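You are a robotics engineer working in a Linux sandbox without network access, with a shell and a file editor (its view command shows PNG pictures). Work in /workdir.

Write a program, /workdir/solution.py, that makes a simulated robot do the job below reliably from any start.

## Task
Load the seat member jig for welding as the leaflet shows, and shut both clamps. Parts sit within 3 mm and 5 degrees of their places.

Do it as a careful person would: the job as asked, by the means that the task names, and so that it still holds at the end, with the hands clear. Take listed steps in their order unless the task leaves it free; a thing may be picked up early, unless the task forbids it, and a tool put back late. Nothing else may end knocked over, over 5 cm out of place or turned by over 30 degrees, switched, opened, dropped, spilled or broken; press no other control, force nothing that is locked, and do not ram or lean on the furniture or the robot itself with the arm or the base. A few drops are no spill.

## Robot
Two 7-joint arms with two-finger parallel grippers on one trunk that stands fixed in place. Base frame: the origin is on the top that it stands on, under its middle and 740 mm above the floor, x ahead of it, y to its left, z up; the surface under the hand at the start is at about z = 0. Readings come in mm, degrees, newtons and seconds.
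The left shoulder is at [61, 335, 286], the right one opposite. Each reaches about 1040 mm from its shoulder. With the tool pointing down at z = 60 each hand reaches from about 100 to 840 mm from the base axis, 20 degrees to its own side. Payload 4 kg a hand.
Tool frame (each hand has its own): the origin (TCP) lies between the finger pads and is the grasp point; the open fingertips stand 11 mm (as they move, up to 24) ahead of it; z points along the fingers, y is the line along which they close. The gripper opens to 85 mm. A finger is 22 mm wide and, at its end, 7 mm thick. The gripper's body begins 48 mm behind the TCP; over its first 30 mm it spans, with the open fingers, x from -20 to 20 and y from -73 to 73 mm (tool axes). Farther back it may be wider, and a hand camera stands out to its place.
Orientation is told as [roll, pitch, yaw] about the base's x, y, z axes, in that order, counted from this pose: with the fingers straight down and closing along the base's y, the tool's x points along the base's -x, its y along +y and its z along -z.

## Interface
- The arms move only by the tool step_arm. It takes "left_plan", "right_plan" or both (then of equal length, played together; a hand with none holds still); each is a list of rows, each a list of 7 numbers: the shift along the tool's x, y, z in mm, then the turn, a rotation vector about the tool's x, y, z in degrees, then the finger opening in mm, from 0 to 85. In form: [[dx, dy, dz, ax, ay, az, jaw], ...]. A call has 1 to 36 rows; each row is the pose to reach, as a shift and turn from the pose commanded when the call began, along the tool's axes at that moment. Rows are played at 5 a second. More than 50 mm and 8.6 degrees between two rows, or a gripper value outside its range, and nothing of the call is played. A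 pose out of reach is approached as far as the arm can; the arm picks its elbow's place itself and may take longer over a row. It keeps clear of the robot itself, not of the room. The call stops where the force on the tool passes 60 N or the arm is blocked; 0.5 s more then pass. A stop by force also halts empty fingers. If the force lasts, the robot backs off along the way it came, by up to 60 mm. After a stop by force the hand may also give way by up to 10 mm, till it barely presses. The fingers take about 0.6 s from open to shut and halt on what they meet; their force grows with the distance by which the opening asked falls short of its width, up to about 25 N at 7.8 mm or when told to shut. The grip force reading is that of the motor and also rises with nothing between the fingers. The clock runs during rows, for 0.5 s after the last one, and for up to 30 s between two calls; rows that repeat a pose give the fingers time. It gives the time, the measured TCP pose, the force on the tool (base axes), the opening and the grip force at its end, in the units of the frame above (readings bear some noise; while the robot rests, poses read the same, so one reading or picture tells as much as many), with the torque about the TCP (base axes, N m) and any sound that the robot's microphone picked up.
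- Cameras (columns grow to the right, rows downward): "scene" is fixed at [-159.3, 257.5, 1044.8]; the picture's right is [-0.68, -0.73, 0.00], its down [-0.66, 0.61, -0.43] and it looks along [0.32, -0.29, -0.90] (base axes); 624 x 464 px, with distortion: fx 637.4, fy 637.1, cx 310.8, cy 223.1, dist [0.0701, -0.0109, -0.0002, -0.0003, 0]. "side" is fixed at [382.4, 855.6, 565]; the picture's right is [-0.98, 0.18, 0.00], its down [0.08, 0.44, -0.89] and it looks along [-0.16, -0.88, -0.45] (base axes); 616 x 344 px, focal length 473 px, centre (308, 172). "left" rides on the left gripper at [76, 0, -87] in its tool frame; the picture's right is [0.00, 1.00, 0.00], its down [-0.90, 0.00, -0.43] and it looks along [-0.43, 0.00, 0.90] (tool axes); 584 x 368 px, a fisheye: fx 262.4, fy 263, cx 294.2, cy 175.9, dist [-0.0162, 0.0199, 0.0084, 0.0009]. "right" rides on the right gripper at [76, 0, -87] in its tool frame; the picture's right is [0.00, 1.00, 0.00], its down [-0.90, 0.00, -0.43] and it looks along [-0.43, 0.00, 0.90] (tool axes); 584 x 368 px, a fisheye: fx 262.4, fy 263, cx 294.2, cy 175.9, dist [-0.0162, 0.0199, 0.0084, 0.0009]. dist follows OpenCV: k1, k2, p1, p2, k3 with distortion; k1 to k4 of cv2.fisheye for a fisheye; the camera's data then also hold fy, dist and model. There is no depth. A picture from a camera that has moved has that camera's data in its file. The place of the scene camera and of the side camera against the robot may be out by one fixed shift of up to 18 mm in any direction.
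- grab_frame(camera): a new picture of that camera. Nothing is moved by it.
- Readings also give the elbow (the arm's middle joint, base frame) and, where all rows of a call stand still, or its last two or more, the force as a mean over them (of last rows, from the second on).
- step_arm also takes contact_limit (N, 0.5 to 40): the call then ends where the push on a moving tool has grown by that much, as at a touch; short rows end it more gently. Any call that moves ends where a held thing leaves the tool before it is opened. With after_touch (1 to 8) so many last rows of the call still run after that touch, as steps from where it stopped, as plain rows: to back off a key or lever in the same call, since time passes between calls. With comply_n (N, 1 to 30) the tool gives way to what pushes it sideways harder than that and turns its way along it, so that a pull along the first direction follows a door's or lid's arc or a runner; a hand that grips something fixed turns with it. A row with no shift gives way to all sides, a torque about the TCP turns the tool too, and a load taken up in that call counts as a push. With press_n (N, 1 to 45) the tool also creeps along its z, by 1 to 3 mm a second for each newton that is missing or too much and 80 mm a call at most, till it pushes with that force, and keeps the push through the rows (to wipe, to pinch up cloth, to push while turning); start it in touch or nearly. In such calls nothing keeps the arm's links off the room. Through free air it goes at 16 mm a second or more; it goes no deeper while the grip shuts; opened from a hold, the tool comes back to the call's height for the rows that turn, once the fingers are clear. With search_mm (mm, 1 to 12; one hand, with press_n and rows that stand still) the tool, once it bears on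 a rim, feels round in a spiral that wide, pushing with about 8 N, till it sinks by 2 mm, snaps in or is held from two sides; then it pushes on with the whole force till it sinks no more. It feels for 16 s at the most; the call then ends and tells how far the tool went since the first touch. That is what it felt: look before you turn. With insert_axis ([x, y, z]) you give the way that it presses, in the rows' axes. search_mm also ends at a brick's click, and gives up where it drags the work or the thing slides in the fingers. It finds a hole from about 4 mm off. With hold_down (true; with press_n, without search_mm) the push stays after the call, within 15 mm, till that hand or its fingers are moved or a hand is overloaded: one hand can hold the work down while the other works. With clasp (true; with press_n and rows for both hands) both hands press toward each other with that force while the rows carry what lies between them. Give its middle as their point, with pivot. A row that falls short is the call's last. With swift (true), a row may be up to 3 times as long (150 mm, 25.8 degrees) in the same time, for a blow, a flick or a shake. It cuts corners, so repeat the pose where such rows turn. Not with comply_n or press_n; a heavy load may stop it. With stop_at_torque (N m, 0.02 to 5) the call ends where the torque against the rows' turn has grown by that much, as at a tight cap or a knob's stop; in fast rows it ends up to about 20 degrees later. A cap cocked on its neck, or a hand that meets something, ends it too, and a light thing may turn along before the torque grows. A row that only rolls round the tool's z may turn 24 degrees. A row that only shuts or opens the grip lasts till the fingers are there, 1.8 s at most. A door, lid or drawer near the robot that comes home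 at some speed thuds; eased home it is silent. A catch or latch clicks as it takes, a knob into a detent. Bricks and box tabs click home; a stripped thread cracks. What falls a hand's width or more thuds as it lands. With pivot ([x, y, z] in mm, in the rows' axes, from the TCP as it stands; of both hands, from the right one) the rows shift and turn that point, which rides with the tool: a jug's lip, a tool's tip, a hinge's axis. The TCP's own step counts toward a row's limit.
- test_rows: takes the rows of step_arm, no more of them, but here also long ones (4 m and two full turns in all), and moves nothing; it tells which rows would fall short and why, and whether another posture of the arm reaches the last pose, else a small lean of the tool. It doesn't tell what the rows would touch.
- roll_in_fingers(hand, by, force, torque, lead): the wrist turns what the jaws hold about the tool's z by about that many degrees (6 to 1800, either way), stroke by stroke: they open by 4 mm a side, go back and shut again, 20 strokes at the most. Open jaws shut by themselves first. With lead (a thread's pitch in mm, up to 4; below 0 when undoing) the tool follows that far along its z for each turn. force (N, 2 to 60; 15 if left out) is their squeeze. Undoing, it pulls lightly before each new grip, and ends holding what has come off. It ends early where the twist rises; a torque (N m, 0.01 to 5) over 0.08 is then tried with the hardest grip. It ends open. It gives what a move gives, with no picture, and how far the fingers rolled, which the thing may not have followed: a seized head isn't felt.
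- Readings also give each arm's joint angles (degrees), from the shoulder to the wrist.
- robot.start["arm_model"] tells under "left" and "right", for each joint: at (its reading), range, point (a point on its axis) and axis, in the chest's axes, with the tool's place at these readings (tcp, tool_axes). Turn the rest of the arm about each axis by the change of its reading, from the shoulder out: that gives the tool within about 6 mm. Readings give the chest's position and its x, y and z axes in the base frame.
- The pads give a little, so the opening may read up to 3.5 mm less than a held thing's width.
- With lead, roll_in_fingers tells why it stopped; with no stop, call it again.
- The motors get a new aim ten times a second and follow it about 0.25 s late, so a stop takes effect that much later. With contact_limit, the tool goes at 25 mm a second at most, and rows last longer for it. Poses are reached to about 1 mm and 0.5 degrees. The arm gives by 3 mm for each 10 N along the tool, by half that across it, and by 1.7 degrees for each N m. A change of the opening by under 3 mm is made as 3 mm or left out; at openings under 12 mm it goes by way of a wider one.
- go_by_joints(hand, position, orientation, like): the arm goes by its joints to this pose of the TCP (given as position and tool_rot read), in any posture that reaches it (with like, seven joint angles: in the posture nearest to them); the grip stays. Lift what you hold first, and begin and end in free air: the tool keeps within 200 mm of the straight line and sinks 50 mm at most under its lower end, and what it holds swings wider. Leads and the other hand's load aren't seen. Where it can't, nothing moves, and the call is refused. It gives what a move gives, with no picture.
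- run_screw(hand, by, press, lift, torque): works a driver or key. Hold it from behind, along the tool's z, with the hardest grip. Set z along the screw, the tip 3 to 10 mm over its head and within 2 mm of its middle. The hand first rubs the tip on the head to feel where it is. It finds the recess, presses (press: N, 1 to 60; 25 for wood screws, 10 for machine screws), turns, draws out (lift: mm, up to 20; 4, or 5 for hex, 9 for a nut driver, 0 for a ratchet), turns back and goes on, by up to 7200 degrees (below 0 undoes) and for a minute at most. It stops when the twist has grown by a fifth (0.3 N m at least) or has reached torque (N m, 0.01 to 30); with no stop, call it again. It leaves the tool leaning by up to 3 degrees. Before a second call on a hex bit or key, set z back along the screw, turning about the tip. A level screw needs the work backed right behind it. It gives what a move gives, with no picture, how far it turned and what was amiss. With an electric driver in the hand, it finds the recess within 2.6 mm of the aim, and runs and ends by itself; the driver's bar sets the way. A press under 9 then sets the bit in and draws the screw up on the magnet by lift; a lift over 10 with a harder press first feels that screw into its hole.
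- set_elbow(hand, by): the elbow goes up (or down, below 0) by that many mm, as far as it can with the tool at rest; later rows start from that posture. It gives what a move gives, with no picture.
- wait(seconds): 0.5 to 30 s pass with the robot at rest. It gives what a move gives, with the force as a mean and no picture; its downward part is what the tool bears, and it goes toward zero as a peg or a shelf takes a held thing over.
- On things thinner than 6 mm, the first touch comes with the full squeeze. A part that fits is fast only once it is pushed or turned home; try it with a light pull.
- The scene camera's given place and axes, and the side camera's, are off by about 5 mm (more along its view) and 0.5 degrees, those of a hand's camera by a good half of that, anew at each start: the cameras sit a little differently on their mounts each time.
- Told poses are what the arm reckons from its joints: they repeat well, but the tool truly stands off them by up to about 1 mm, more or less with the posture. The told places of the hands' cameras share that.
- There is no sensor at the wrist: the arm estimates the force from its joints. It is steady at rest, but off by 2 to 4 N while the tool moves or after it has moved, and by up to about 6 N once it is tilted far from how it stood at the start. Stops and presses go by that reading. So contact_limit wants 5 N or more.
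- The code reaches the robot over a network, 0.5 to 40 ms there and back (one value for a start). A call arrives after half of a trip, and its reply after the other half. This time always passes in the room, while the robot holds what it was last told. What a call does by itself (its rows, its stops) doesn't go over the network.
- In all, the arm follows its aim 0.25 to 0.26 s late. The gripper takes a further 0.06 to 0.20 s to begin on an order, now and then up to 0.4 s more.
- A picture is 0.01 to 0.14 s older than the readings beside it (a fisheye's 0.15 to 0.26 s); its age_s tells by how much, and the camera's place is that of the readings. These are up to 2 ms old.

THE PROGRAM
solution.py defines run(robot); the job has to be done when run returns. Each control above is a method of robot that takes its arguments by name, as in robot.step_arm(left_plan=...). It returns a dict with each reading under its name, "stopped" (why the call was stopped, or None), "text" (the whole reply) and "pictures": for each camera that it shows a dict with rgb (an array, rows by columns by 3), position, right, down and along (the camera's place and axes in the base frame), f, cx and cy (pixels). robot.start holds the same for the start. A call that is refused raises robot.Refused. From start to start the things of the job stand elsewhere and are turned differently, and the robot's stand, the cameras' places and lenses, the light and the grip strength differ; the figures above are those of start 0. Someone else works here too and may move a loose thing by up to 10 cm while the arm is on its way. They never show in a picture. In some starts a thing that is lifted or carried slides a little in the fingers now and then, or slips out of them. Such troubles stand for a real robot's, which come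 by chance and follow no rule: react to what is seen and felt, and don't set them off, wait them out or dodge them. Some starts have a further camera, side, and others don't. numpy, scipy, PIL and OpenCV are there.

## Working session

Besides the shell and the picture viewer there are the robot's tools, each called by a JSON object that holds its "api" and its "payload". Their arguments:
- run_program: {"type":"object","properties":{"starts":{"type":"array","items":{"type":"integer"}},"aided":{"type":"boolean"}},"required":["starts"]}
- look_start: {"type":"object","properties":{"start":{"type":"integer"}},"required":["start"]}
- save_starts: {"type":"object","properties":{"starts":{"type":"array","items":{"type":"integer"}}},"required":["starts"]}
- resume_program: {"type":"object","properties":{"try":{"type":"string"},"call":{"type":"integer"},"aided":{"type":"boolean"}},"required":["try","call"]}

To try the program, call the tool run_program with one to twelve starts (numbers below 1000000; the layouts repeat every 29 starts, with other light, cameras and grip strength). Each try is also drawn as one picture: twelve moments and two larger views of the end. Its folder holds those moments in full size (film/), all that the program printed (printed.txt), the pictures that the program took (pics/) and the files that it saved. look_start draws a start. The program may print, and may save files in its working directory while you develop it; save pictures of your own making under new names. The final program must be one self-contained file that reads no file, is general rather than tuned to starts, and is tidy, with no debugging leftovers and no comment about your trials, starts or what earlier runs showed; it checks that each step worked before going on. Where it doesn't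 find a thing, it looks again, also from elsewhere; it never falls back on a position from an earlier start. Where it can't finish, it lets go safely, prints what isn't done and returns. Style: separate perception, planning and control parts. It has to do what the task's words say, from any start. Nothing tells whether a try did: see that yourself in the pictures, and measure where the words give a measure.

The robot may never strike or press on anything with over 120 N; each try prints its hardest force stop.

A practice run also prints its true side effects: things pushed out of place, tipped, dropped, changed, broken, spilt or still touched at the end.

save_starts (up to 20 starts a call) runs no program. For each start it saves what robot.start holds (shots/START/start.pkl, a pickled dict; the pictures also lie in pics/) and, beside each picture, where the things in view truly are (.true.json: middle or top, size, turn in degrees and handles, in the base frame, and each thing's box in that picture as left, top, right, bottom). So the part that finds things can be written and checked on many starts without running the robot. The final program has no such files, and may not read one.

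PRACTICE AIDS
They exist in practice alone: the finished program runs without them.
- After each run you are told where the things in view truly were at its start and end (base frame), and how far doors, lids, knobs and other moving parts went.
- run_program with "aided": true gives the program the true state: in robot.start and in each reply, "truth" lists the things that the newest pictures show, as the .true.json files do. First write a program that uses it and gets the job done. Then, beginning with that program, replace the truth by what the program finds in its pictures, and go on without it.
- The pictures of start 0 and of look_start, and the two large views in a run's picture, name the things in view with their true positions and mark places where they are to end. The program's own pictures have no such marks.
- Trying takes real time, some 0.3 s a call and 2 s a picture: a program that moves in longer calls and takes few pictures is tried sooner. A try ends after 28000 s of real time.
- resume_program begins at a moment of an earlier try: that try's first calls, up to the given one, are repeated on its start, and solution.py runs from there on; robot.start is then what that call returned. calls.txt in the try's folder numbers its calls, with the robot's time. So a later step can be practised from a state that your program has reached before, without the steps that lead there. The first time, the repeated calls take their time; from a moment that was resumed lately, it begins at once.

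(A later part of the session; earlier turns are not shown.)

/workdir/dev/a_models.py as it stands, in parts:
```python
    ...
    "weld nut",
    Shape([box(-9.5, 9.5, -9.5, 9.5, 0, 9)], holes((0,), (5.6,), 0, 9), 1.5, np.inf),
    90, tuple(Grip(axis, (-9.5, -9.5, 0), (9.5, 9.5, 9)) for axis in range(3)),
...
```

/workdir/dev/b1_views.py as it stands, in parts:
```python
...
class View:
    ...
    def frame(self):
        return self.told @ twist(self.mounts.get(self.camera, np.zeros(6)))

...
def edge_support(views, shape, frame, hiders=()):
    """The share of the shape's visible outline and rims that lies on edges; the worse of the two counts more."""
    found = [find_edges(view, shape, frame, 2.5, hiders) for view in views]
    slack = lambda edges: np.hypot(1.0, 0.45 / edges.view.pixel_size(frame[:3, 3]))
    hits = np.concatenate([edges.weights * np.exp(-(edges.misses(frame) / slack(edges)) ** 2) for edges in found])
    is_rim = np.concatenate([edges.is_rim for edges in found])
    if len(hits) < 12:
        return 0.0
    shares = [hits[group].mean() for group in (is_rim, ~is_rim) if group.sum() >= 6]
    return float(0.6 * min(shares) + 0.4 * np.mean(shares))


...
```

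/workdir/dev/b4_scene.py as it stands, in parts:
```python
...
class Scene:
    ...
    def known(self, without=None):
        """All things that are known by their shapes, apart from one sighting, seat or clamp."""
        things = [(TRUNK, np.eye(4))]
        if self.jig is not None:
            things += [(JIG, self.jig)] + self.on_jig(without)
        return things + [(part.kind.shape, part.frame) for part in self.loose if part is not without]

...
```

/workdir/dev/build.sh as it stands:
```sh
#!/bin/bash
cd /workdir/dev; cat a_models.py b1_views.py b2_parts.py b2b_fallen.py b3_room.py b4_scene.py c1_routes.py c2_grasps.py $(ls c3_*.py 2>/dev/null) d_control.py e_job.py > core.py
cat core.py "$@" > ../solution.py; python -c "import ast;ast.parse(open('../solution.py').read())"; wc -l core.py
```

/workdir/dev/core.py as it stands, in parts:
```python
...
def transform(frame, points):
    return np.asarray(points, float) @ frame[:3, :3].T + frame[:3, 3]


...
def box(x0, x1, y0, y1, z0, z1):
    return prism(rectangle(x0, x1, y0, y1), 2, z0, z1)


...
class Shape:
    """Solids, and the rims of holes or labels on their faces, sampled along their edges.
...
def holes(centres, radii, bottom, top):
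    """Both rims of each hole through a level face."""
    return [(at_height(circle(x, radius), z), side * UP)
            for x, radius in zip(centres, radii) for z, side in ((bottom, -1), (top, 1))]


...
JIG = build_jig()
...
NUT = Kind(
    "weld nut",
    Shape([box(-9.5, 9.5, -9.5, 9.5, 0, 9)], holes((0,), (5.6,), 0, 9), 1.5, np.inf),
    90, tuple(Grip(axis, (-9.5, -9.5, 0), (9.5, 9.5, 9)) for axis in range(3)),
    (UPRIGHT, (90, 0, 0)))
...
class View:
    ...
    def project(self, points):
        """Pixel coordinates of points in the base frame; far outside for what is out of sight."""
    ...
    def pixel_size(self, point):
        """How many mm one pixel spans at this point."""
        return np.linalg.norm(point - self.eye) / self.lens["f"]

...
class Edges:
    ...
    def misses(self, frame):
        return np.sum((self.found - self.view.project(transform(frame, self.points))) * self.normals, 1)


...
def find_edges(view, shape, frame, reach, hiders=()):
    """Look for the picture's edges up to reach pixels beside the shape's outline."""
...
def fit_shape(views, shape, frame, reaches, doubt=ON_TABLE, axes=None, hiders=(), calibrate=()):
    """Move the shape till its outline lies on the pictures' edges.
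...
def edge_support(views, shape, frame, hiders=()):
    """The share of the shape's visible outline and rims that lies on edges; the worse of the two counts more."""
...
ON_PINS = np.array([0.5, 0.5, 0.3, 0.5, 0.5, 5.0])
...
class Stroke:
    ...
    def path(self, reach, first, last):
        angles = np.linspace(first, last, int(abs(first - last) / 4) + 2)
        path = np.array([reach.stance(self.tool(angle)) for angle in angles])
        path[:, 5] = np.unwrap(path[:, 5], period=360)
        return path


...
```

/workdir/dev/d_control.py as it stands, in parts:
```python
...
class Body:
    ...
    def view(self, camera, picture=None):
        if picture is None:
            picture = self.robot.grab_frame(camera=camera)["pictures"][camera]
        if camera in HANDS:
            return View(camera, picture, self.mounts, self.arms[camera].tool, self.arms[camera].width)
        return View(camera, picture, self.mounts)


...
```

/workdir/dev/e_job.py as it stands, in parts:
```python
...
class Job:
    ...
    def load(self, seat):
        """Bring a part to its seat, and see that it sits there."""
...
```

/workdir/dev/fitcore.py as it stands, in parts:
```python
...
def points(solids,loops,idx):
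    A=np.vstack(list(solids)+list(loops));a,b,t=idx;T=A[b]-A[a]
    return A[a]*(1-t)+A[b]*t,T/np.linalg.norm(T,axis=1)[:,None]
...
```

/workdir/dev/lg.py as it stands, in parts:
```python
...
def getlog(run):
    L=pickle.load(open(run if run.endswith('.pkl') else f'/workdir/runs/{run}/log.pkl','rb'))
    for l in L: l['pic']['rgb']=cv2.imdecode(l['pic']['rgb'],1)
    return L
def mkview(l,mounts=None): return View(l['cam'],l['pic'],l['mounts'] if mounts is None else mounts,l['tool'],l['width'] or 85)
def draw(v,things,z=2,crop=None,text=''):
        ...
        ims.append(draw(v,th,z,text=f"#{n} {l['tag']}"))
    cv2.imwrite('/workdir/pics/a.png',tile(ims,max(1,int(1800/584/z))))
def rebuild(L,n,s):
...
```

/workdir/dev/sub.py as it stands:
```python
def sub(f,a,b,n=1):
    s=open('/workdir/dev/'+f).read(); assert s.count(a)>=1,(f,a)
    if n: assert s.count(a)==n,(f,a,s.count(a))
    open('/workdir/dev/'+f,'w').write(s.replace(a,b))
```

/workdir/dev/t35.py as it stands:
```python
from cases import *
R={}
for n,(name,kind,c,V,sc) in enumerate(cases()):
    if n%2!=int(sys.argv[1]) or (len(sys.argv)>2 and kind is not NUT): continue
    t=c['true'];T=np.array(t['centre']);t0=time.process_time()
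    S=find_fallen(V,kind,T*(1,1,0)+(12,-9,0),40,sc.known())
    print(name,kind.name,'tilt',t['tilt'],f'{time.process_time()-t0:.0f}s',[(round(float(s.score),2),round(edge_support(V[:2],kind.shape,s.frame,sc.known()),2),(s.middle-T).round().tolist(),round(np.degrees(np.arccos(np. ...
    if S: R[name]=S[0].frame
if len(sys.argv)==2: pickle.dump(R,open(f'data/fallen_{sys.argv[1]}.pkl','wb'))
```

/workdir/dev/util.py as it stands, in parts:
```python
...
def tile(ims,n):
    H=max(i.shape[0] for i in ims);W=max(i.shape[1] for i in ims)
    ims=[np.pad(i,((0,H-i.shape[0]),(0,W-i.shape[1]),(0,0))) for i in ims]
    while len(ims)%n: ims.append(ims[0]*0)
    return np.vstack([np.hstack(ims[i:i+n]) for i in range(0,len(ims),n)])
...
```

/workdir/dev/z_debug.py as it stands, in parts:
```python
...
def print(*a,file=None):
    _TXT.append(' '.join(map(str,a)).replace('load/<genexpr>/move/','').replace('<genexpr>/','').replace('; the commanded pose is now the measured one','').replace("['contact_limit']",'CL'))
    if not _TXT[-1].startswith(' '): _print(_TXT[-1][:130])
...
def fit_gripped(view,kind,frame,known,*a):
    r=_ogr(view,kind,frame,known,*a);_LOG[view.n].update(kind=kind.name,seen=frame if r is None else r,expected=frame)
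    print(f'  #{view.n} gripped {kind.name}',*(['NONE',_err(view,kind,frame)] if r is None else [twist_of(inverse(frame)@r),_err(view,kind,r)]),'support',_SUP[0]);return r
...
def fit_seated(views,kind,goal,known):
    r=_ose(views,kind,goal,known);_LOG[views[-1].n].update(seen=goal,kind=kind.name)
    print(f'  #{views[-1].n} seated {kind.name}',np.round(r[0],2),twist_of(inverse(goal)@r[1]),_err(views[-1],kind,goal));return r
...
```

```bash
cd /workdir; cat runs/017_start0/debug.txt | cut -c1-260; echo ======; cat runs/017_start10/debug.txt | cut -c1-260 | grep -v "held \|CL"
```

```text
  #14 loose: [('chann', 0, [-70.0, -117.0, 8.0], 0.65), ('bridg', 0, [108.0, -209.0, 12.0], 0.57), ('angle', 0, [-316.0, -16.0, 21.0], 0.62), ('weld ', 0, [-300.0, -152.0, 4.0], 0.6), ('weld ', 0, [-249.0, 7.0, 4.0], 0.55)]
  approach channel entry 45 goal tilt 0 right axis 1 skew 0 gap 80.0 [ -0.  -0. -89.] [  0.   0. -90.] 2s
  #15 confirm channel [-0.6  0.5  0.   0.  -0.  -0. ] 0.82
  t=102 do/take/line_to/_pl right CL [168.3  20.7  24.5] [ -0.1   0.1 -89.1] F [ 0.4 -0.6 -0.7] w 80.1 
  #16 gripped channel NONE true-est [  0.6 -71.   -0.1] tilt 0 support 0.14
the fingers didn't get hold of the channel
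  #[17, 18] finds [('chann', 0, [-0.0, -114.0, 8.0], 0.65)] true {((0.0, -116.0, 8.0), 0)}
  #17 seated channel 0.33 [0.1 0.3 0.  0.  0.1 0.2] true-est [-115.6   -0.2  -35.8] tilt 0
  #18 seated channel 0.21 [-0.   0.1 -0.   0.  -0.1 -1.5] true-est [-115.6   -0.2  -35.8] tilt 0
  #[19, 20, 21] confirm_find ('chann', 0, [-1.0, -114.0, 8.0], 0.73)
  approach channel entry 45 goal tilt 0 right axis 1 skew 0 gap 80.0 [  0.  -6. -89.] [  0.  -6. -90.] 3s
  #22 confirm channel [-0.3 -0.1  0.   0.  -0.   0.1] 0.85
  t=170 do/take/line_to/_pl right CL [170.5 -47.3  23.3] [ -0.1  -5.9 -88.5] F [-0.5 -1.8  2.2] w 80.7 
  #23 gripped channel [ 0.1  0.6  0.1  0.  -0.   0.2] true-est [-0.8 -1.1 -0.6] tilt 0 support 0.86
  #24 held channel change [ 0.2 -0.  -0.4  0.  -0.2 -0.1] support 0.7 true-est [-1.4 -0.9 -0.5] tilt 0
  t=185 do/deliver/lower/line_to/_pl right CL [285.5 -47.5 110.4] [  0.   -5.9 -89.9] F [ 0.6 -1.7 -4.9] w 57.9 
  t=190 do/deliver/lower/line_to/_pl right CL [285.6 -47.1  61.7] [  0.   -5.9 -89.9] F [-1.9 -2.4  2.5] w 57.9 
  #25 held channel change [ 0.1 -0.2 -0.2  0.  -0.1 -0. ] support 0.74 true-est [-0.9 -0.5 -1. ] tilt 0
  #26 seated channel 0.66 [ 0.   0.5  0.3 -0.  -0.2  0.1] true-est [-0.6 -0.2  0.2] tilt 0
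  approach weld nut entry 19 goal tilt 0 right axis 0 skew 0 gap 41.0 [ -0. -12. 119.] [  0. -12.   0.] 1s
  #27 confirm weld nut [ 0.4 -0.5 -0.   0.  -0.   3.2] 0.51
  t=209 do/take/line_to/_pl right CL [134.2 247.5  27.4] [  0.2 -11.8 120.4] F [-0.2 -1.4  0.1] w 40.8 
  #28 gripped weld nut [ 0. -0.  0.  0. -0. -0.] true-est [-1.3 -0.3  0.5] tilt 0 support 0.65
  t=224 do/deliver/go/travel/_pl right [] [174.7 109.2  99.1] [ -0.1 -12.   -7.9] F [-0.4 -2.2 -1.3] w 0.0 stopped in row 14 (right hand): the held thing left the tool
the right hand was stopped on its way: stopped in row 14 (right hand): the held thing left the tool
  #[29, 30] finds [('weld ', 0, [-157.0, -89.0, 4.0], 0.64)] true set()
  #29 seated weld nut 0.18 [-0.  0.  0. -0. -0. 20.] 
  #30 seated weld nut 0.22 [-0.  -0.1 -0.  -0.  -0.  30.2] 
  #30 seated weld nut 0.23 [ 0.1 -0.1  0.  -0.   0.  20.3] 
  #[31, 32, 33] confirm_find REJECTED
  #[29, 30, 34, 35, 36] finds [('weld ', 0, [-157.0, -89.0, 5.0], 0.57)] true set()
  #29 seated weld nut 0.18 [-0.  0.  0. -0. -0. 20.] 
  #30 seated weld nut 0.22 [-0.  -0.1 -0.  -0.  -0.  30.2] 
  #34 seated weld nut 0.24 [-0.  -0.1 -0.   0.  -0.  30. ] 
  #35 seated weld nut 0.26 [  0.1   0.1   0.1  -0.    0.  -41.2] 
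  #36 seated weld nut 0.09 [ -0.   -0.   -0.    0.    0.  -10.2] 
  #30 seated weld nut 0.23 [ 0.1 -0.1  0.  -0.   0.  20.3] 
  #34 seated weld nut 0.19 [-0.   0.   0.  -0.  -0.  38.3] 
  #36 seated weld nut 0.05 [  0.    0.1   0.    0.   -0.  -31. ] 
  #[37, 38, 39] confirm_find REJECTED
  unreachable do/load/search/_si/sightings/survey/use/go left [173. 640. 380.   0.   0. 250.]
  unreachable do/load/search/_si/sightings/survey/use/go left [173. 640. 380.   0.   0. 250.]
  unreachable do/load/search/_si/sightings/survey/use/go left [173. 640. 380.   0.   0. 250.]
  #[40, 41, 42, 43, 44] finds [('weld ', 0, [-157.0, -89.0, 4.0], 0.61), ('weld ', 90, [-233.0, 121.0, 9.0], 0.65)] true set()
  unreachable do/load/search/look_round/use/go left [173. 640. 380.   0.   0. 250.]
  unreachable do/load/search/look_round/use/go left [173. 640. 380.   0.   0. 250.]
  unreachable do/load/search/look_round/use/go left [173. 640. 380.   0.   0. 250.]
  unreachable do/load/search/look_round/use/go left [173. 640. 380.   0.   0. 250.]
  unreachable do/load/search/look_round/use/go left [173. 640. 380.   0.   0. 250.]
  unreachable do/load/search/look_round/use/go left [173. 640. 380.   0.   0. 250.]
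  unreachable do/load/search/look_round/look_at/go right [188. 112. 106.  -0. -15. 330.]
  unreachable do/load/search/look_round/look_at/go right [188. 112. 106.  -0. -15. 330.]
  unreachable do/load/search/look_round/look_at/go right [188. 112. 106.  -0. -15. 330.]
  unreachable do/load/search/look_round/look_at/go right [187. 109. 106.   0. -15. 345.]
  unreachable do/load/search/look_round/look_at/go right [187. 109. 106.   0. -15. 345.]
  unreachable do/load/search/look_round/look_at/go right [187. 109. 106.   0. -15. 345.]
  unreachable do/load/search/look_round/look_at/go right [189. 114. 106.   0. -15. 315.]
  unreachable do/load/search/look_round/look_at/go right [189. 114. 106.   0. -15. 315.]
  unreachable do/load/search/look_round/look_at/go right [189. 114. 106.   0. -15. 315.]
  unreachable do/load/search/look_round/look_at/go right [187. 107. 106.   0. -15. 360.]
  unreachable do/load/search/look_round/look_at/go right [187. 107. 106.   0. -15. 360.]
  unreachable do/load/search/look_round/look_at/go right [187. 107. 106.   0. -15. 360.]
  unreachable do/load/search/look_round/look_at/go right [191. 115. 106.   0. -15. 300.]
  unreachable do/load/search/look_round/look_at/go right [191. 115. 106.   0. -15. 300.]
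  unreachable do/load/search/look_round/look_at/go right [191. 115. 106.   0. -15. 300.]
  unreachable do/load/search/look_round/look_at/go right [187. 104. 106.  -0. -15. 375.]
  unreachable do/load/search/look_round/look_at/go right [187. 104. 106.  -0. -15. 375.]
  unreachable do/load/search/look_round/look_at/go right [187. 104. 106.  -0. -15. 375.]
  unreachable do/load/search/look_round/use/go left [173. 640. 380.   0.   0. 250.]
  unreachable do/load/search/look_round/use/go left [173. 640. 380.   0.   0. 250.]
  unreachable do/load/search/look_round/use/go left [173. 640. 380.   0.   0. 250.]
  #[45, 46, 47] confirm_find ('weld ', 0, [-157.0, -89.0, 5.0], 0.59)
  approach weld nut entry 19 goal tilt 0 NONE 1s
  unreachable do/_ap/approach/use/go left [173. 640. 380.   0.   0. 250.]
  unreachable do/_ap/approach/use/go left [173. 640. 380.   0.   0. 250.]
  unreachable do/_ap/approach/use/go left [173. 640. 380.   0.   0. 250.]
  approach weld nut entry 19 goal tilt 0 right axis 1 skew 0 gap 41.0 [ 0.  0. -7.] [ 0. -0.  0.] 1s
  #48 confirm weld nut [ 0.4  0.3 -0.  -0.  -0.   0.6] 0.46
  t=406 do/take/line_to/_pl right CL [198.5 107.1  26.9] [-0.2 -0.1 -6.8] F [-0.1 -2.1 -0.3] w 41.7 
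  #49 gripped weld nut [ 0.7  0.2  0.1  0.  -0.  -0. ] true-est [-1.4 -0.7 -0.4] tilt 180 support 0.78
  #50 held weld nut change [ 0.3  0.   0.4 -0.  -0.9  0. ] support 0.76 true-est [-1.6 -0.2 -0.5] tilt 180
  t=417 do/deliver/lower/line_to/_pl right CL [286.8 -13.8  89.5] [ 0.1  1.5 -0.2] F [ 0.3 -1.2 -1.4] w 19.2 
  t=420 do/deliver/lower/line_to/_pl right CL [286.9 -13.5  65.5] [ 0.1  1.4 -0.2] F [ 0.1 -2.3  4.1] w 19.2 
  #51 held weld nut change [ 0.4  0.  -0.3 -0.  -1.   0. ] support 0.9 true-est [-0.9 -1.2 -0.8] tilt 179
  #52 seated weld nut 0.64 [-0.5  0.2  0.   0.  -0.  -0. ] 
  approach weld nut entry 19 goal tilt 0 NONE 1s
  approach weld nut entry 0 goal tilt 0 NONE 8s
  approach weld nut entry 0 goal tilt 0 NONE 8s
  approach weld nut entry 0 goal tilt 0 NONE 8s
  unreachable do/load/rearrange/move/_ap/approach/use/go left [173. 640. 380.   0.   0. 250.]
  unreachable do/load/rearrange/move/_ap/approach/use/go left [173. 640. 380.   0.   0. 250.]
  unreachable do/load/rearrange/move/_ap/approach/use/go left [173. 640. 380.   0.   0. 250.]
  unreachable do/load/rearrange/move/_ap/approach right [195. 224.  48.   0. -18. 390.]
  unreachable do/load/rearrange/move/_ap/approach right [185. 226.  25.   0.   0. 270.]
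  unreachable do/load/rearrange/move/_ap/approach right [197. 229.  25.  -0.   0. 300.]
  unreachable do/load/rearrange/move/_ap/approach right [197. 225.  47.   0. -12. 390.]
  unreachable do/load/rearrange/move/_ap/approach right [181. 222.  48.   0. -18. 360.]
  unreachable do/load/rearrange/move/_ap/approach right [183. 222.  50.   0.  -6. 360.]
  unreachable do/load/rearrange/move/_ap/approach right [185. 222.  43.   0.   0. 360.]
  unreachable do/load/rearrange/move/_ap/approach right [173. 229.  25.   0.   0. 240.]
  unreachable do/load/rearrange/move/_ap/approach right [206. 238.  25.   0.   0. 330.]
  unreachable do/load/rearrange/move/_ap/approach right [185. 222.  56.   0.   0. 360.]
  approach angle bracket entry 0 goal tilt 0 left axis 0 skew 27 gap 25.631491964605367 [  -0.  -24. -150.] [  0. -24. 180.] 17s
  #53 confirm angle bracket [ 0.3  0.5  0.  -0.  -0.  -0.7] 0.89
  t=477 do/load/rearrange/move/take/line_to/_pl left CL [288.6 245.4  52.2] [   0.   -23.9 -150.2] F [ 1.3 -0.1  1.9] w 26.1 
  #54 gripped angle bracket [ -0.3 -15.5   0.1  -0.    0.    0.2]  support 0.79
  #55 held angle bracket change [ 0.3  0.1  0.2  0.2 -0.1  0.1] support 0.94 
  t=488 do/load/rearrange/move/deliver/lower/line_to/_pl left CL [206.8 222.4  57.9] [  0.1 -23.9 179.7] F [2.7 0.3 1.1] w 2.7 
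  t=490 do/load/rearrange/move/deliver/lower/line_to/_pl left CL [206.7 222.8  52.6] [  0.1 -23.9 179.7] F [0.6 0.3 5.7] w 2.7 
  approach weld nut entry 19 goal tilt 0 NONE 1s
  unreachable do/load/rearrange/move/_ap/approach right [174. 223.  28.   0.  36. 210.]
  unreachable do/load/rearrange/move/_ap/approach right [178. 218.  28.   0.  36. 240.]
  unreachable do/load/rearrange/move/_ap/approach right [185. 217.  28.   0.  36. 270.]
  unreachable do/load/rearrange/move/_ap/approach right [197. 237.  28.   0.  36. 390.]
  approach weld nut entry 0 goal tilt 0 NONE 11s
  unreachable do/load/rearrange/move/_ap/approach right [132. 170.  28.   0.  36. 180.]
  unreachable do/load/rearrange/move/_ap/approach right [152. 158.  28.   0.  36. 300.]
  unreachable do/load/rearrange/move/_ap/approach right [139. 158.  28.   0.  36. 240.]
  unreachable do/load/rearrange/move/_ap/approach right [145. 157.  28.   0.  36. 270.]
  unreachable do/load/rearrange/move/_ap/approach right [157. 177.  28.   0.  36. 390.]
  unreachable do/load/rearrange/move/_ap/approach right [159. 170.  28.   0.  36. 360.]
  approach weld nut entry 0 goal tilt 0 NONE 13s
  unreachable do/load/rearrange/move/_ap/approach right [134.  97.  28.  -0.  36. 150.]
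  unreachable do/load/rearrange/move/_ap/approach right [152.  78.  28.   0.  36. 300.]
  unreachable do/load/rearrange/move/_ap/approach right [157.  83.  28.   0.  36. 330.]
  approach weld nut entry 0 goal tilt 0 NONE 11s
the second weld nut couldn't be loaded
Not done: loading the second weld nut, loading the angle bracket, loading the bridge bracket, shutting the red clamp, shutting the yellow clamp
cpu 182
======
  #14 loose: [('chann', 0, [-21.0, -165.0, 8.0], 0.71), ('bridg', 0, [239.0, -152.0, 12.0], 0.74), ('angle', 0, [-369.0, -97.0, 21.0], 0.73), ('weld ', 0, [-299.0, 92.0, 5.0], 0.65), ('weld ', 0, [-302.0, -69.0, 5.0], 0.68)]
  approach channel entry 45 goal tilt 0 right axis 1 skew 0 gap 80.0 [ -0.  -6. -97.] [ -0.  -6. -90.] 2s
  #15 confirm channel [ 0.2  0.9  0.   0.  -0.   0. ] 0.75
  #16 gripped channel [-0.3  0.2  0.3 -0.  -0.  -0.1] true-est [-0.9  0.4 -0.5] tilt 0 support 0.79
  #20 seated channel 0.67 [ 0.1 -0.   0.3 -0.1 -0.1 -0. ] true-est [-0.7  0.4  0.1] tilt 0
  approach weld nut entry 19 goal tilt 0 right axis 0 skew 0 gap 41.0 [  0.  -0. -20.] [-0.  0. -0.] 1s
  #21 confirm weld nut [-0.5 -1.6 -0.   0.  -0.   1.1] 0.56
  #22 gripped weld nut NONE true-est [-41.7  48.    0.4] tilt 0 support 0.27
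the fingers didn't get hold of the weld nut
  #[23, 24] finds [('weld ', 0, [-346.0, 53.0, 5.0], 0.76)] true {((-346.0, 51.0, 5.0), 0), ((-301.0, -70.0, 5.0), 0)}
  #[25, 26, 27] confirm_find ('weld ', 0, [-346.0, 53.0, 5.0], 0.7)
  approach weld nut entry 19 goal tilt 0 right axis 0 skew 0 gap 41.0 [  0.   0. -40.] [-0.  0. -0.] 1s
  #28 confirm weld nut [-0.4 -1.6  0.  -0.  -0.  -0.4] 0.59
  #29 gripped weld nut [-0.1 -0.3  0.  -0.  -0.   0. ] true-est [-2.1  0.3  0.4] tilt 0 support 0.68
  #32 seated weld nut 0.77 [0.1 0.2 0.  0.  0.  0.2] true-est [-0.7  0.4 -0.2] tilt 0
  approach weld nut entry 19 goal tilt 0 left axis 0 skew 0 gap 41.0 [ -0.  -6. 161.] [ 0. -6. 90.] 1s
  #33 confirm weld nut [ 0.   1.6 -0.   0.   0.  -0.5] 0.62
  #34 gripped weld nut [-0.1  0.1  0.   0.  -0.  -0. ] true-est [-0.6  0.  -0.2] tilt 0 support 0.77
  #37 seated weld nut 0.78 [ 0.1 -0.1 -0.   0.   0.  -0.6] true-est [-0.7  0.4 -0.2] tilt 0
  approach angle bracket entry 24 goal tilt 0 right axis 0 skew 0 gap 24.7 [  -0.    0. -173.] [  0.  -0. 180.] 4s
  #38 confirm angle bracket [ 0.8  0.7  0.   0.   0.  -1. ] 0.82
  #39 gripped angle bracket [ 0.6 -0.1  0.   0.  -0.  -0.2] true-est [-1.1 -0.1  0.2] tilt 0 support 0.73
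  #42 seated angle bracket 0.61 [-0.   0.1 -0.   0.1 -0.   0.1] true-est [-0.7  1.3  0.5] tilt 0
  t=343 do/_ap/approach/travel/_pl left [] [157.5 357.  301. ] [  -1.     0.5 -140.8] F [-0.8 -1.3  0.1] w 70.7 stopped in row 11 (left hand): the arm was blocked (arm near the robot's body); the commanded pose is now the 
the left hand was stopped on its way: stopped in row 11 (left hand): the arm was blocked (arm near the robot's body)
  unreachable do/_ap/approach left [284. -72.  67.  -0. -12.  -0.]
  unreachable do/_ap/approach left [286. -72.  78.   0.  -0. 180.]
  unreachable do/_ap/approach left [286. -72.  78.  -0.   0.  -0.]
  approach bridge bracket entry 20 goal tilt 0 left axis 0 skew 0 gap 70.0 [-0. 24.  3.] [  0.  24. 180.] 4s
  #43 confirm bridge bracket [ 0.4 -0.1  0.   0.   0.   0.3] 0.74
  #44 gripped bridge bracket [-0.1 -0.2  0.2 -0.  -0.  -0. ] true-est [-0.8  0.4  0.5] tilt 0 support 0.82
  unreachable do/deliver/go left [282. -73. 105.  -0.  24. 180.]
  unreachable do/deliver/go left [282. -73. 105.  -0.  24. 180.]
  unreachable do/deliver/go left [282. -73. 105.  -0.  24. 180.]
there is no way for the bridge bracket
  #[46, 47] finds [('bridg', 0, [160.0, -181.0, 12.0], 0.78)] true {((161.0, -181.0, 13.0), 0)}
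  #47 seated bridge bracket 0.0 [0. 0. 0. 0. 0. 0.] true-est [-180.7  -88.6  -38. ] tilt 0
  unreachable do/load/search/look_round/look_at/go left [  58. -173.  124.    0.  -30.   15.]
  unreachable do/load/search/look_round/look_at/go left [  58. -173.  124.    0.  -30.   15.]
  unreachable do/load/search/look_round/look_at/go left [  58. -173.  124.    0.  -30.   15.]
  unreachable do/load/search/look_round/look_at/go left [  56. -161.  124.    0.  -30.    0.]
  unreachable do/load/search/look_round/look_at/go left [  56. -161.  124.    0.  -30.    0.]
  unreachable do/load/search/look_round/look_at/go left [  56. -161.  124.    0.  -30.    0.]
  unreachable do/load/search/look_round/look_at/go left [  58. -148.  124.   -0.  -30.  -15.]
  unreachable do/load/search/look_round/look_at/go left [  58. -148.  124.   -0.  -30.  -15.]
  unreachable do/load/search/look_round/look_at/go left [  58. -148.  124.   -0.  -30.  -15.]
  #[48, 49, 50] confirm_find ('bridg', 0, [160.0, -181.0, 12.0], 0.78)
  approach bridge bracket entry 20 goal tilt 0 left axis 0 skew 0 gap 70.0 [-0.  0. 30.] [-0.  0. -0.] 2s
  #51 confirm bridge bracket [ 0.1  0.7 -0.   0.  -0.   0.1] 0.81
  #52 gripped bridge bracket [-0.2 -0.   0.2 -0.  -0.   0.2] true-est [-0.4  0.4  0.4] tilt 0 support 0.83
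  #55 seated bridge bracket 0.77 [ 0.1  0.5  0.1 -0.  -0.1 -0.4] true-est [-0.7  0.4  0. ] tilt 0
  #56 seated channel 0.91 [-0.1 -0.5  0.1  0.3 -0.1  0. ] true-est [-0.7  0.4  0.1] tilt 0
  #57 seated channel 0.9 [-0.  -0.5  0.2 -0.2 -0.   0. ] true-est [-0.7  0.4  0.1] tilt 0
  #56 seated weld nut 0.75 [ 0.  -0.4 -0.   0.   0.  -1.3] true-est [-0.7  0.4 -0.2] tilt 0
  #57 seated weld nut 0.8 [-0.1 -0.6  0.1  0.   0.  -0.7] true-est [-0.7  0.4 -0.2] tilt 0
  #56 seated weld nut 0.76 [ 0.4  0.   0.  -0.  -0.  -0.7] true-est [-0.7  0.4 -0.2] tilt 0
  #57 seated weld nut 0.79 [ 0.1 -0.3  0.   0.  -0.  -0.3] true-est [-0.7  0.4 -0.2] tilt 0
  #56 seated angle bracket 0.77 [-0.8 -0.1  0.1 -0.  -0.1 -0.2] true-est [-0.7  1.3  0.5] tilt 0
  #57 seated angle bracket 0.64 [-0.9 -0.   0.1  0.1 -0.   0.5] true-est [-0.7  1.3  0.5] tilt 0
  #56 seated bridge bracket 0.74 [ 0.   0.3 -0.   0.2 -0.2 -0.2] true-est [-0.7  0.4  0. ] tilt 0
  #57 seated bridge bracket 0.73 [-0.1 -0.1 -0.  -0.2 -0.2 -0.2] true-est [-0.7  0.4  0. ] tilt 0
  #58 lever -1.36 [('red', 0.2), ('yel', 95.0)]
  #59 lever -1.36 [('yel', 0.2), ('red', 0.2)]
The jig is loaded and both clamps are shut.
cpu 77
```

```bash
cd /workdir; cat > dev/t38.py <<'EOF'
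import sys;sys.path.insert(0,'dev')
from lg import *
L=getlog('017_start0');ims=[]
l=L[48];f=l['seen'];sc,R=rebuild(L,47,0)
for n in (29,30,31,32,33,34,35,36,37,38,39,45,46,47,48):
    v=mkview(L[n],L[48]['mounts']);k=sc.known()
    g=fit_shape([v],NUT.shape,f,(3,2,2),hiders=k)
    ims.append(draw(v,[],4,(f[:3,3],150,130),f"#{n} {L[n]['cam']} d{np.linalg.norm(v.eye-f[:3,3]):.0f} {edge_support([v],NUT.shape,f,k):.2f} {edge_support([v],NUT.shape,g,k):.2f}"))
cv2.imwrite('pics/a.png',tile(ims,5))
EOF
python dev/t38.py; grep -n "" runs/017_start0/calls.txt | sed -n '95,200p' | cut -c1-120
```

```text
95:95 165.3 s step_arm
96:96 166.3 s wait
97:97 166.3 s grab_frame
98:98 167.2 s step_arm
99:99 170.5 s step_arm
100:100 172.3 s step_arm
101:101 173.3 s wait
102:102 173.3 s grab_frame
103:103 174.9 s step_arm
104:104 177.1 s step_arm
105:105 177.3 s test_rows
106:106 179.4 s step_arm
107:107 181.7 s step_arm
108:108 182.8 s wait
109:109 182.8 s grab_frame
110:110 185.3 s step_arm
111:111 189.8 s step_arm
112:112 190.8 s wait
113:113 190.8 s grab_frame
114:114 193.3 s step_arm
115:115 196.1 s step_arm
116:116 197.1 s wait
117:117 197.1 s grab_frame
118:118 198.1 s test_rows
119:119 203.6 s step_arm
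120:120 204.6 s wait
121:121 204.6 s grab_frame
122:122 205.6 s step_arm
123:123 208.9 s step_arm
124:124 210.2 s step_arm
125:125 211.2 s wait
126:126 211.2 s grab_frame
127:127 212.8 s step_arm
128:128 214.9 s step_arm
129:129 214.9 s test_rows
130:130 221.3 s step_arm
131:131 224.3 s step_arm
132:132 226.1 s step_arm
133:133 226.1 s test_rows
134:134 227.6 s step_arm
135:135 229.5 s set_elbow
136:136 230.5 s wait
137:137 230.5 s grab_frame
138:138 230.6 s test_rows
139:139 236.1 s step_arm
140:140 237.1 s wait
141:141 237.1 s grab_frame
142:142 238.3 s test_rows
143:143 241.6 s step_arm
144:144 243.4 s set_elbow
145:145 244.4 s wait
146:146 244.4 s grab_frame
147:147 244.5 s test_rows
148:148 249.8 s step_arm
149:149 250.9 s step_arm
150:150 252.7 s set_elbow
151:151 253.7 s wait
152:152 253.8 s grab_frame
153:153 253.8 s test_rows
154:154 257.6 s step_arm
155:155 258.6 s wait
156:156 258.6 s grab_frame
157:157 270.1 s test_rows
158:158 271.4 s step_arm
159:159 273.9 s step_arm
160:160 274.8 s set_elbow
161:161 275.8 s wait
162:162 275.8 s grab_frame
163:163 275.9 s test_rows
164:164 281.6 s step_arm
165:165 282.9 s step_arm
166:166 283.9 s wait
167:167 283.9 s grab_frame
168:168 284.0 s test_rows
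169:169 288.1 s step_arm
170:170 289.1 s wait
171:171 289.1 s grab_frame
172:172 305.8 s test_rows
173:173 307.3 s step_arm
174:174 308.3 s wait
175:175 308.3 s grab_frame
176:176 308.4 s test_rows
177:177 313.4 s step_arm
178:178 314.4 s wait
179:179 314.4 s grab_frame
180:180 314.4 s test_rows
181:181 317.4 s step_arm
182:182 318.4 s wait
183:183 318.4 s grab_frame
184:184 329.5 s test_rows
185:185 334.8 s step_arm
186:186 338.3 s step_arm
187:187 338.4 s test_rows
188:188 341.7 s step_arm
189:189 342.7 s wait
190:190 342.7 s grab_frame
191:191 342.8 s test_rows
192:192 344.9 s step_arm
193:193 345.9 s wait
194:194 345.9 s grab_frame
195:195 346.6 s test_rows
196:196 346.6 s test_rows
197:197 346.6 s test_rows
198:198 346.7 s test_rows
199:199 350.8 s step_arm
200:200 351.8 s wait
```

View /workdir/pics/a.png

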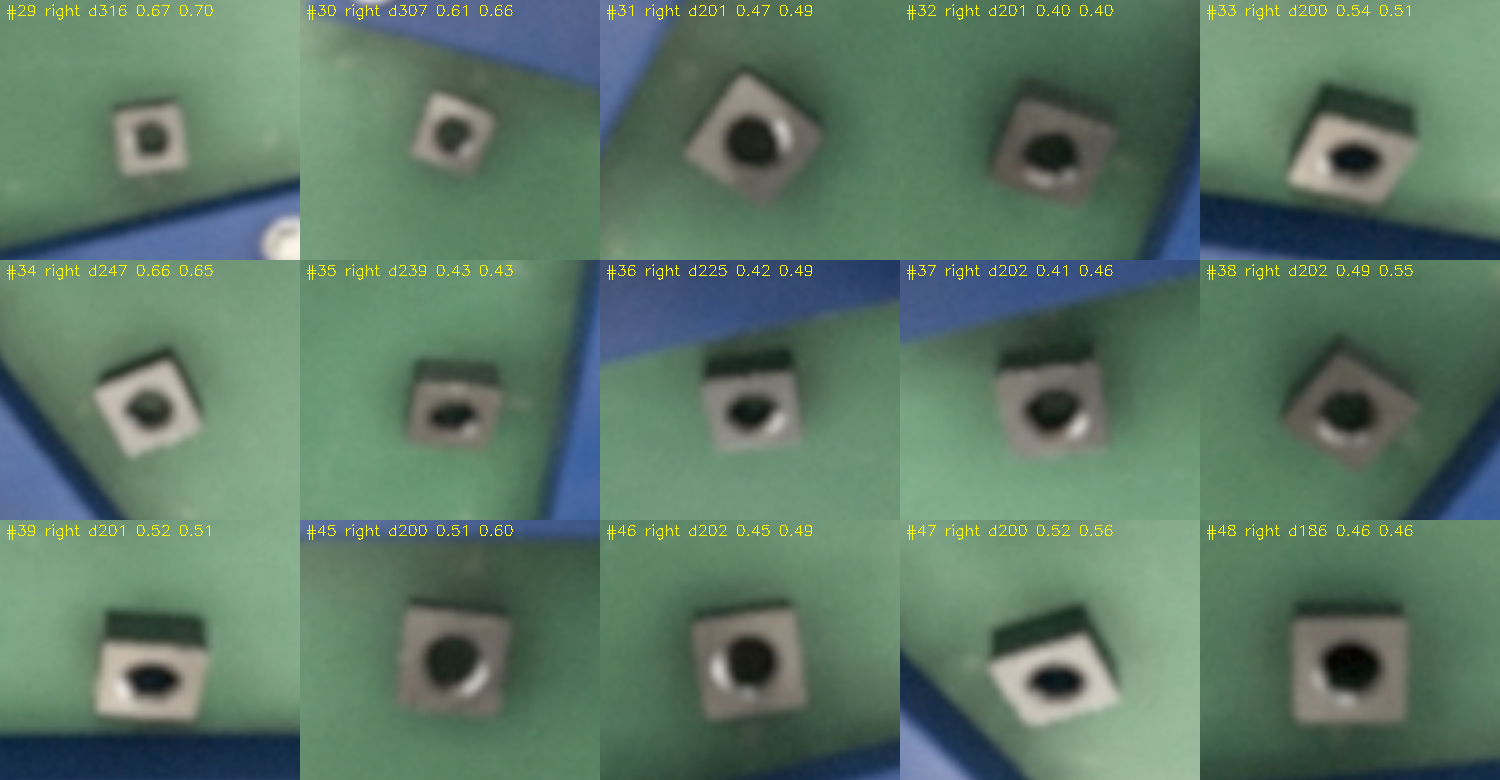

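```bash
cd /workdir; cat > dev/t39.py <<'EOF'
import sys;sys.path.insert(0,'dev')
from lg import *
L=getlog('017_start0');ims=[]
l=L[48];f=l['seen'];sc,R=rebuild(L,47,0)
for n in (31,32,33,37,45,46,47,48):
    v=mkview(L[n],L[48]['mounts']);k=sc.known()
    g=fit_shape([v],NUT.shape,f,(3,2,2),hiders=k)
    e=find_edges(v,NUT.shape,g,2.5,k);m=e.misses(g)
    c=v.project(transform(g,(0,0,9)));P=v.project(transform(g,e.points));out=np.sign(np.sum((P-c)*e.normals,1))*v.pixel_size(g[:3,3])
    top=e.points[:,2]>8.9
    print(n,[(nm,int(s.sum()),round(e.weights[s].mean(),2),round(np.median((m*out)[s]),2),round(np.std((m*out)[s]),2)) for nm,s in (('toprim',e.is_rim&top),('botrim',e.is_rim&~top),('top',~e.is_rim&top),('rest',~e.is_rim&~top)) if s.any()])
    ims.append(draw(v,[(NUT.shape,g)],9,(f[:3,3],220,220),f"#{n}"))
cv2.imwrite('pics/a.png',tile(ims,4))
EOF
python dev/t39.py 2>&1 | sed 's/np.float[0-9]*//g'
```

```text
31 [('toprim', 16, (1.0), (-0.98), (0.59)), ('top', 48, (0.94), (0.11), (0.35)), ('rest', 42, (0.96), (-1.02), (0.81))]
32 [('toprim', 16, (1.0), (-0.92), (0.48)), ('top', 48, (0.97), (0.02), (0.29)), ('rest', 42, (0.95), (0.05), (0.66))]
33 [('toprim', 16, (0.84), (-0.62), (0.84)), ('top', 48, (0.99), (0.28), (0.36)), ('rest', 42, (1.0), (-0.19), (0.51))]
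37 [('toprim', 16, (1.0), (-1.07), (0.65)), ('top', 48, (0.92), (0.08), (0.42)), ('rest', 42, (0.97), (-0.22), (0.42))]
45 [('toprim', 16, (1.0), (-0.61), (0.48)), ('top', 48, (0.99), (0.06), (0.23)), ('rest', 24, (0.87), (-0.12), (0.49))]
46 [('toprim', 16, (1.0), (-1.12), (0.68)), ('top', 48, (1.0), (0.12), (0.21)), ('rest', 24, (1.0), (-0.04), (0.46))]
47 [('toprim', 16, (1.0), (-0.61), (0.54)), ('top', 48, (1.0), (0.39), (0.43)), ('rest', 42, (1.0), (-0.1), (0.49))]
48 [('toprim', 16, (1.0), (-1.2), (0.6)), ('top', 48, (1.0), (0.05), (0.26)), ('rest', 24, (0.99), (-0.13), (0.29))]
```

View /workdir/pics/a.png

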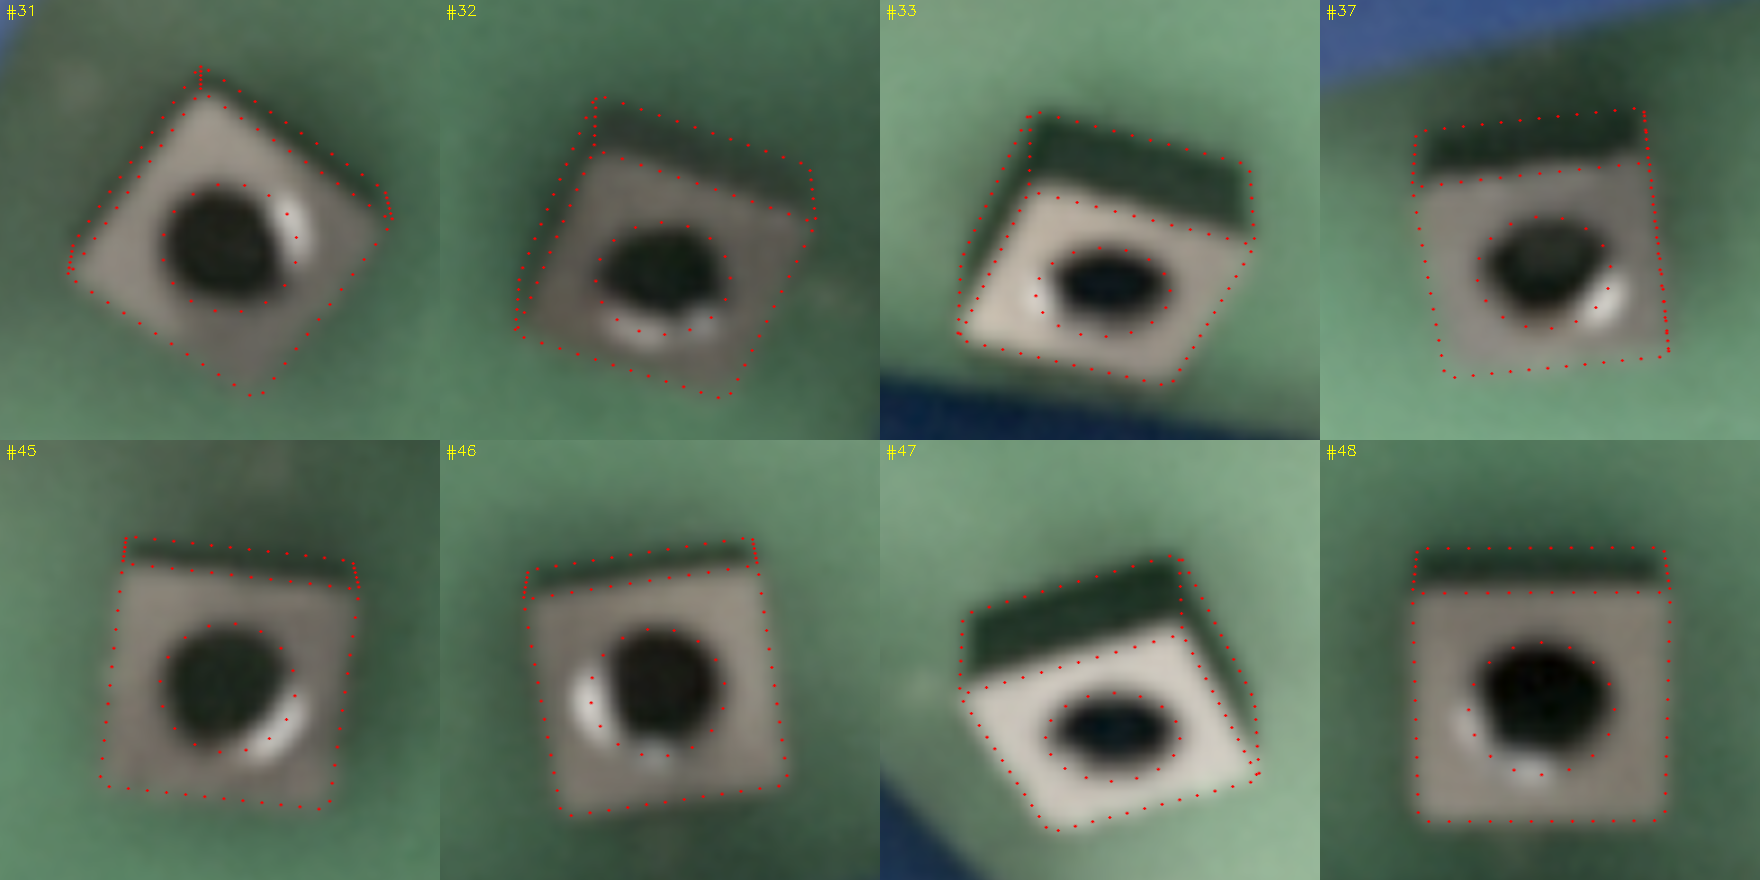

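```bash
cd /workdir; cat > dev/t40.py <<'EOF'
import sys;sys.path.insert(0,'dev')
from lg import *
rads=(5.6,5.4,5.2,5.0,4.8)
SH={r:Shape([box(-9.5, 9.5, -9.5, 9.5, 0, 9)], holes((0,), (r,), 0, 9), 1.5, np.inf) for r in rads}
out={}
for r in sorted(glob.glob('runs/01[347]_*')):
    L=pickle.load(open(r+'/log.pkl','rb'))
    for n,l in enumerate(L):
        if l.get('kind')!='weld nut': continue
        tag='held' if 'held1' in l else 'grip' if 'expected' in l else 'confirm' if 'take' in l['tag'] else 'seat'
        f=l['tool']@l['held1'] if tag=='held' else l['seen']
        l['pic']['rgb']=cv2.imdecode(l['pic']['rgb'],1);v=mkview(l)
        k=[(JIG,l['jig'])]
        if tag=='seat': s,f=fit_seated([v],NUT,f,k)
        S=[edge_support([v],SH[x],fit_shape([v],SH[x],f,(2,2),ON_PINS,hiders=k),k) for x in rads]
        if max(S)>.4: out.setdefault(tag,[]).append(S)
for t,S in out.items():
    S=np.array(S);print(t,len(S),'mean',S.mean(0),'p10',np.percentile(S,10,0),'min',S.min(0))
EOF
python dev/t40.py
```

```text
confirm 76 mean [0.64 0.69 0.74 0.76 0.76] p10 [0.5  0.59 0.66 0.68 0.67] min [0.44 0.5  0.58 0.51 0.4 ]
grip 68 mean [0.67 0.66 0.65 0.65 0.64] p10 [0.57 0.54 0.55 0.53 0.48] min [0.34 0.35 0.37 0.39 0.4 ]
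held 91 mean [0.74 0.68 0.6  0.54 0.5 ] p10 [0.66 0.58 0.46 0.37 0.36] min [0.5  0.49 0.35 0.32 0.27]
seat 56 mean [0.75 0.72 0.7  0.68 0.66] p10 [0.66 0.62 0.59 0.53 0.45] min [0.6  0.52 0.48 0.4  0.38]
```

```bash
cd /workdir; python - <<'EOF'
import sys;sys.path.insert(0,'/workdir/dev')
from sub import sub
sub('b1_views.py','np.hypot(1.0, 0.45 / edges.view.pixel_size(frame[:3, 3]))','np.hypot(1.0, np.where(edges.is_rim, 0.9, 0.45) / edges.view.pixel_size(frame[:3, 3]))')
sub('a_models.py','holes((0,), (5.6,), 0, 9)','holes((0,), (5.4,), 0, 9)')
EOF
python dev/t40.py; (python dev/t35.py 0 n > /tmp/o1 & sleep 2; python dev/t35.py 1 n > /tmp/o2; wait; cat /tmp/o1 /tmp/o2)
```

```text
confirm 76 mean [0.74 0.79 0.82 0.84 0.84] p10 [0.62 0.7  0.76 0.79 0.78] min [0.55 0.61 0.68 0.66 0.55]
grip 70 mean [0.77 0.76 0.76 0.76 0.74] p10 [0.67 0.67 0.69 0.68 0.63] min [0.37 0.37 0.39 0.4  0.4 ]
held 91 mean [0.84 0.8  0.75 0.7  0.66] p10 [0.77 0.73 0.65 0.58 0.54] min [0.64 0.66 0.57 0.54 0.47]
seat 56 mean [0.83 0.81 0.79 0.77 0.75] p10 [0.77 0.74 0.71 0.67 0.61] min [0.72 0.68 0.63 0.55 0.53]
30:23 weld nut tilt 90 13s [(0.74, 0.73, [1.0, 0.0, 0.0], 90), (0.49, 0.64, [3.0, 0.0, -7.0], 90)]
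34:23 weld nut tilt 0 14s [(0.78, 0.76, [-0.0, 0.0, 0.0], 0), (0.46, 0.57, [-1.0, 1.0, 7.0], 42)]
38:23 weld nut tilt 90 13s [(0.66, 0.62, [1.0, -1.0, -1.0], 90)]
39:27 weld nut tilt 0 14s [(0.81, 0.78, [0.0, -1.0, -0.0], 0)]
41:27 weld nut tilt 0 13s [(0.78, 0.81, [0.0, -0.0, 0.0], 0), (0.49, 0.48, [3.0, 2.0, 14.0], 0)]
44:23 weld nut tilt 0 12s [(0.78, 0.75, [-1.0, -0.0, 0.0], 0)]
48:33 weld nut tilt 55 15s [(0.63, 0.57, [-23.0, -39.0, -1.0], 90), (0.51, 0.52, [-6.0, -1.0, 4.0], 90), (0.5, 0.56, [2.0, -1.0, 2.0], 48)]
52:23 weld nut tilt 90 13s [(0.73, 0.7, [-1.0, 1.0, 0.0], 90)]
30:30 weld nut tilt 0 14s [(0.68, 0.66, [1.0, 1.0, 1.0], 0), (0.5, 0.62, [4.0, -3.0, -5.0], 90), (0.46, 0.51, [5.0, 2.0, 6.0], 90)]
34:30 weld nut tilt 180 15s [(0.73, 0.76, [1.0, 0.0, 1.0], 0), (0.54, 0.53, [1.0, -0.0, -7.0], 0), (0.48, 0.3, [6.0, -4.0, 8.0], 90)]
38:30 weld nut tilt 0 14s [(0.8, 0.79, [0.0, -0.0, -1.0], 0), (0.54, 0.6, [-1.0, 2.0, 10.0], 0)]
39:34 weld nut tilt 90 13s [(0.61, 0.59, [1.0, -0.0, 0.0], 90)]
41:34 weld nut tilt 0 12s [(0.81, 0.84, [0.0, -0.0, 0.0], 0), (0.49, 0.48, [3.0, 5.0, 6.0], 90)]
44:30 weld nut tilt 0 13s [(0.83, 0.81, [-1.0, -1.0, 0.0], 0)]
48:26 weld nut tilt 57 13s [(0.58, 0.69, [1.0, -0.0, 1.0], 61), (0.47, 0.49, [-5.0, 0.0, 12.0], 90)]
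```

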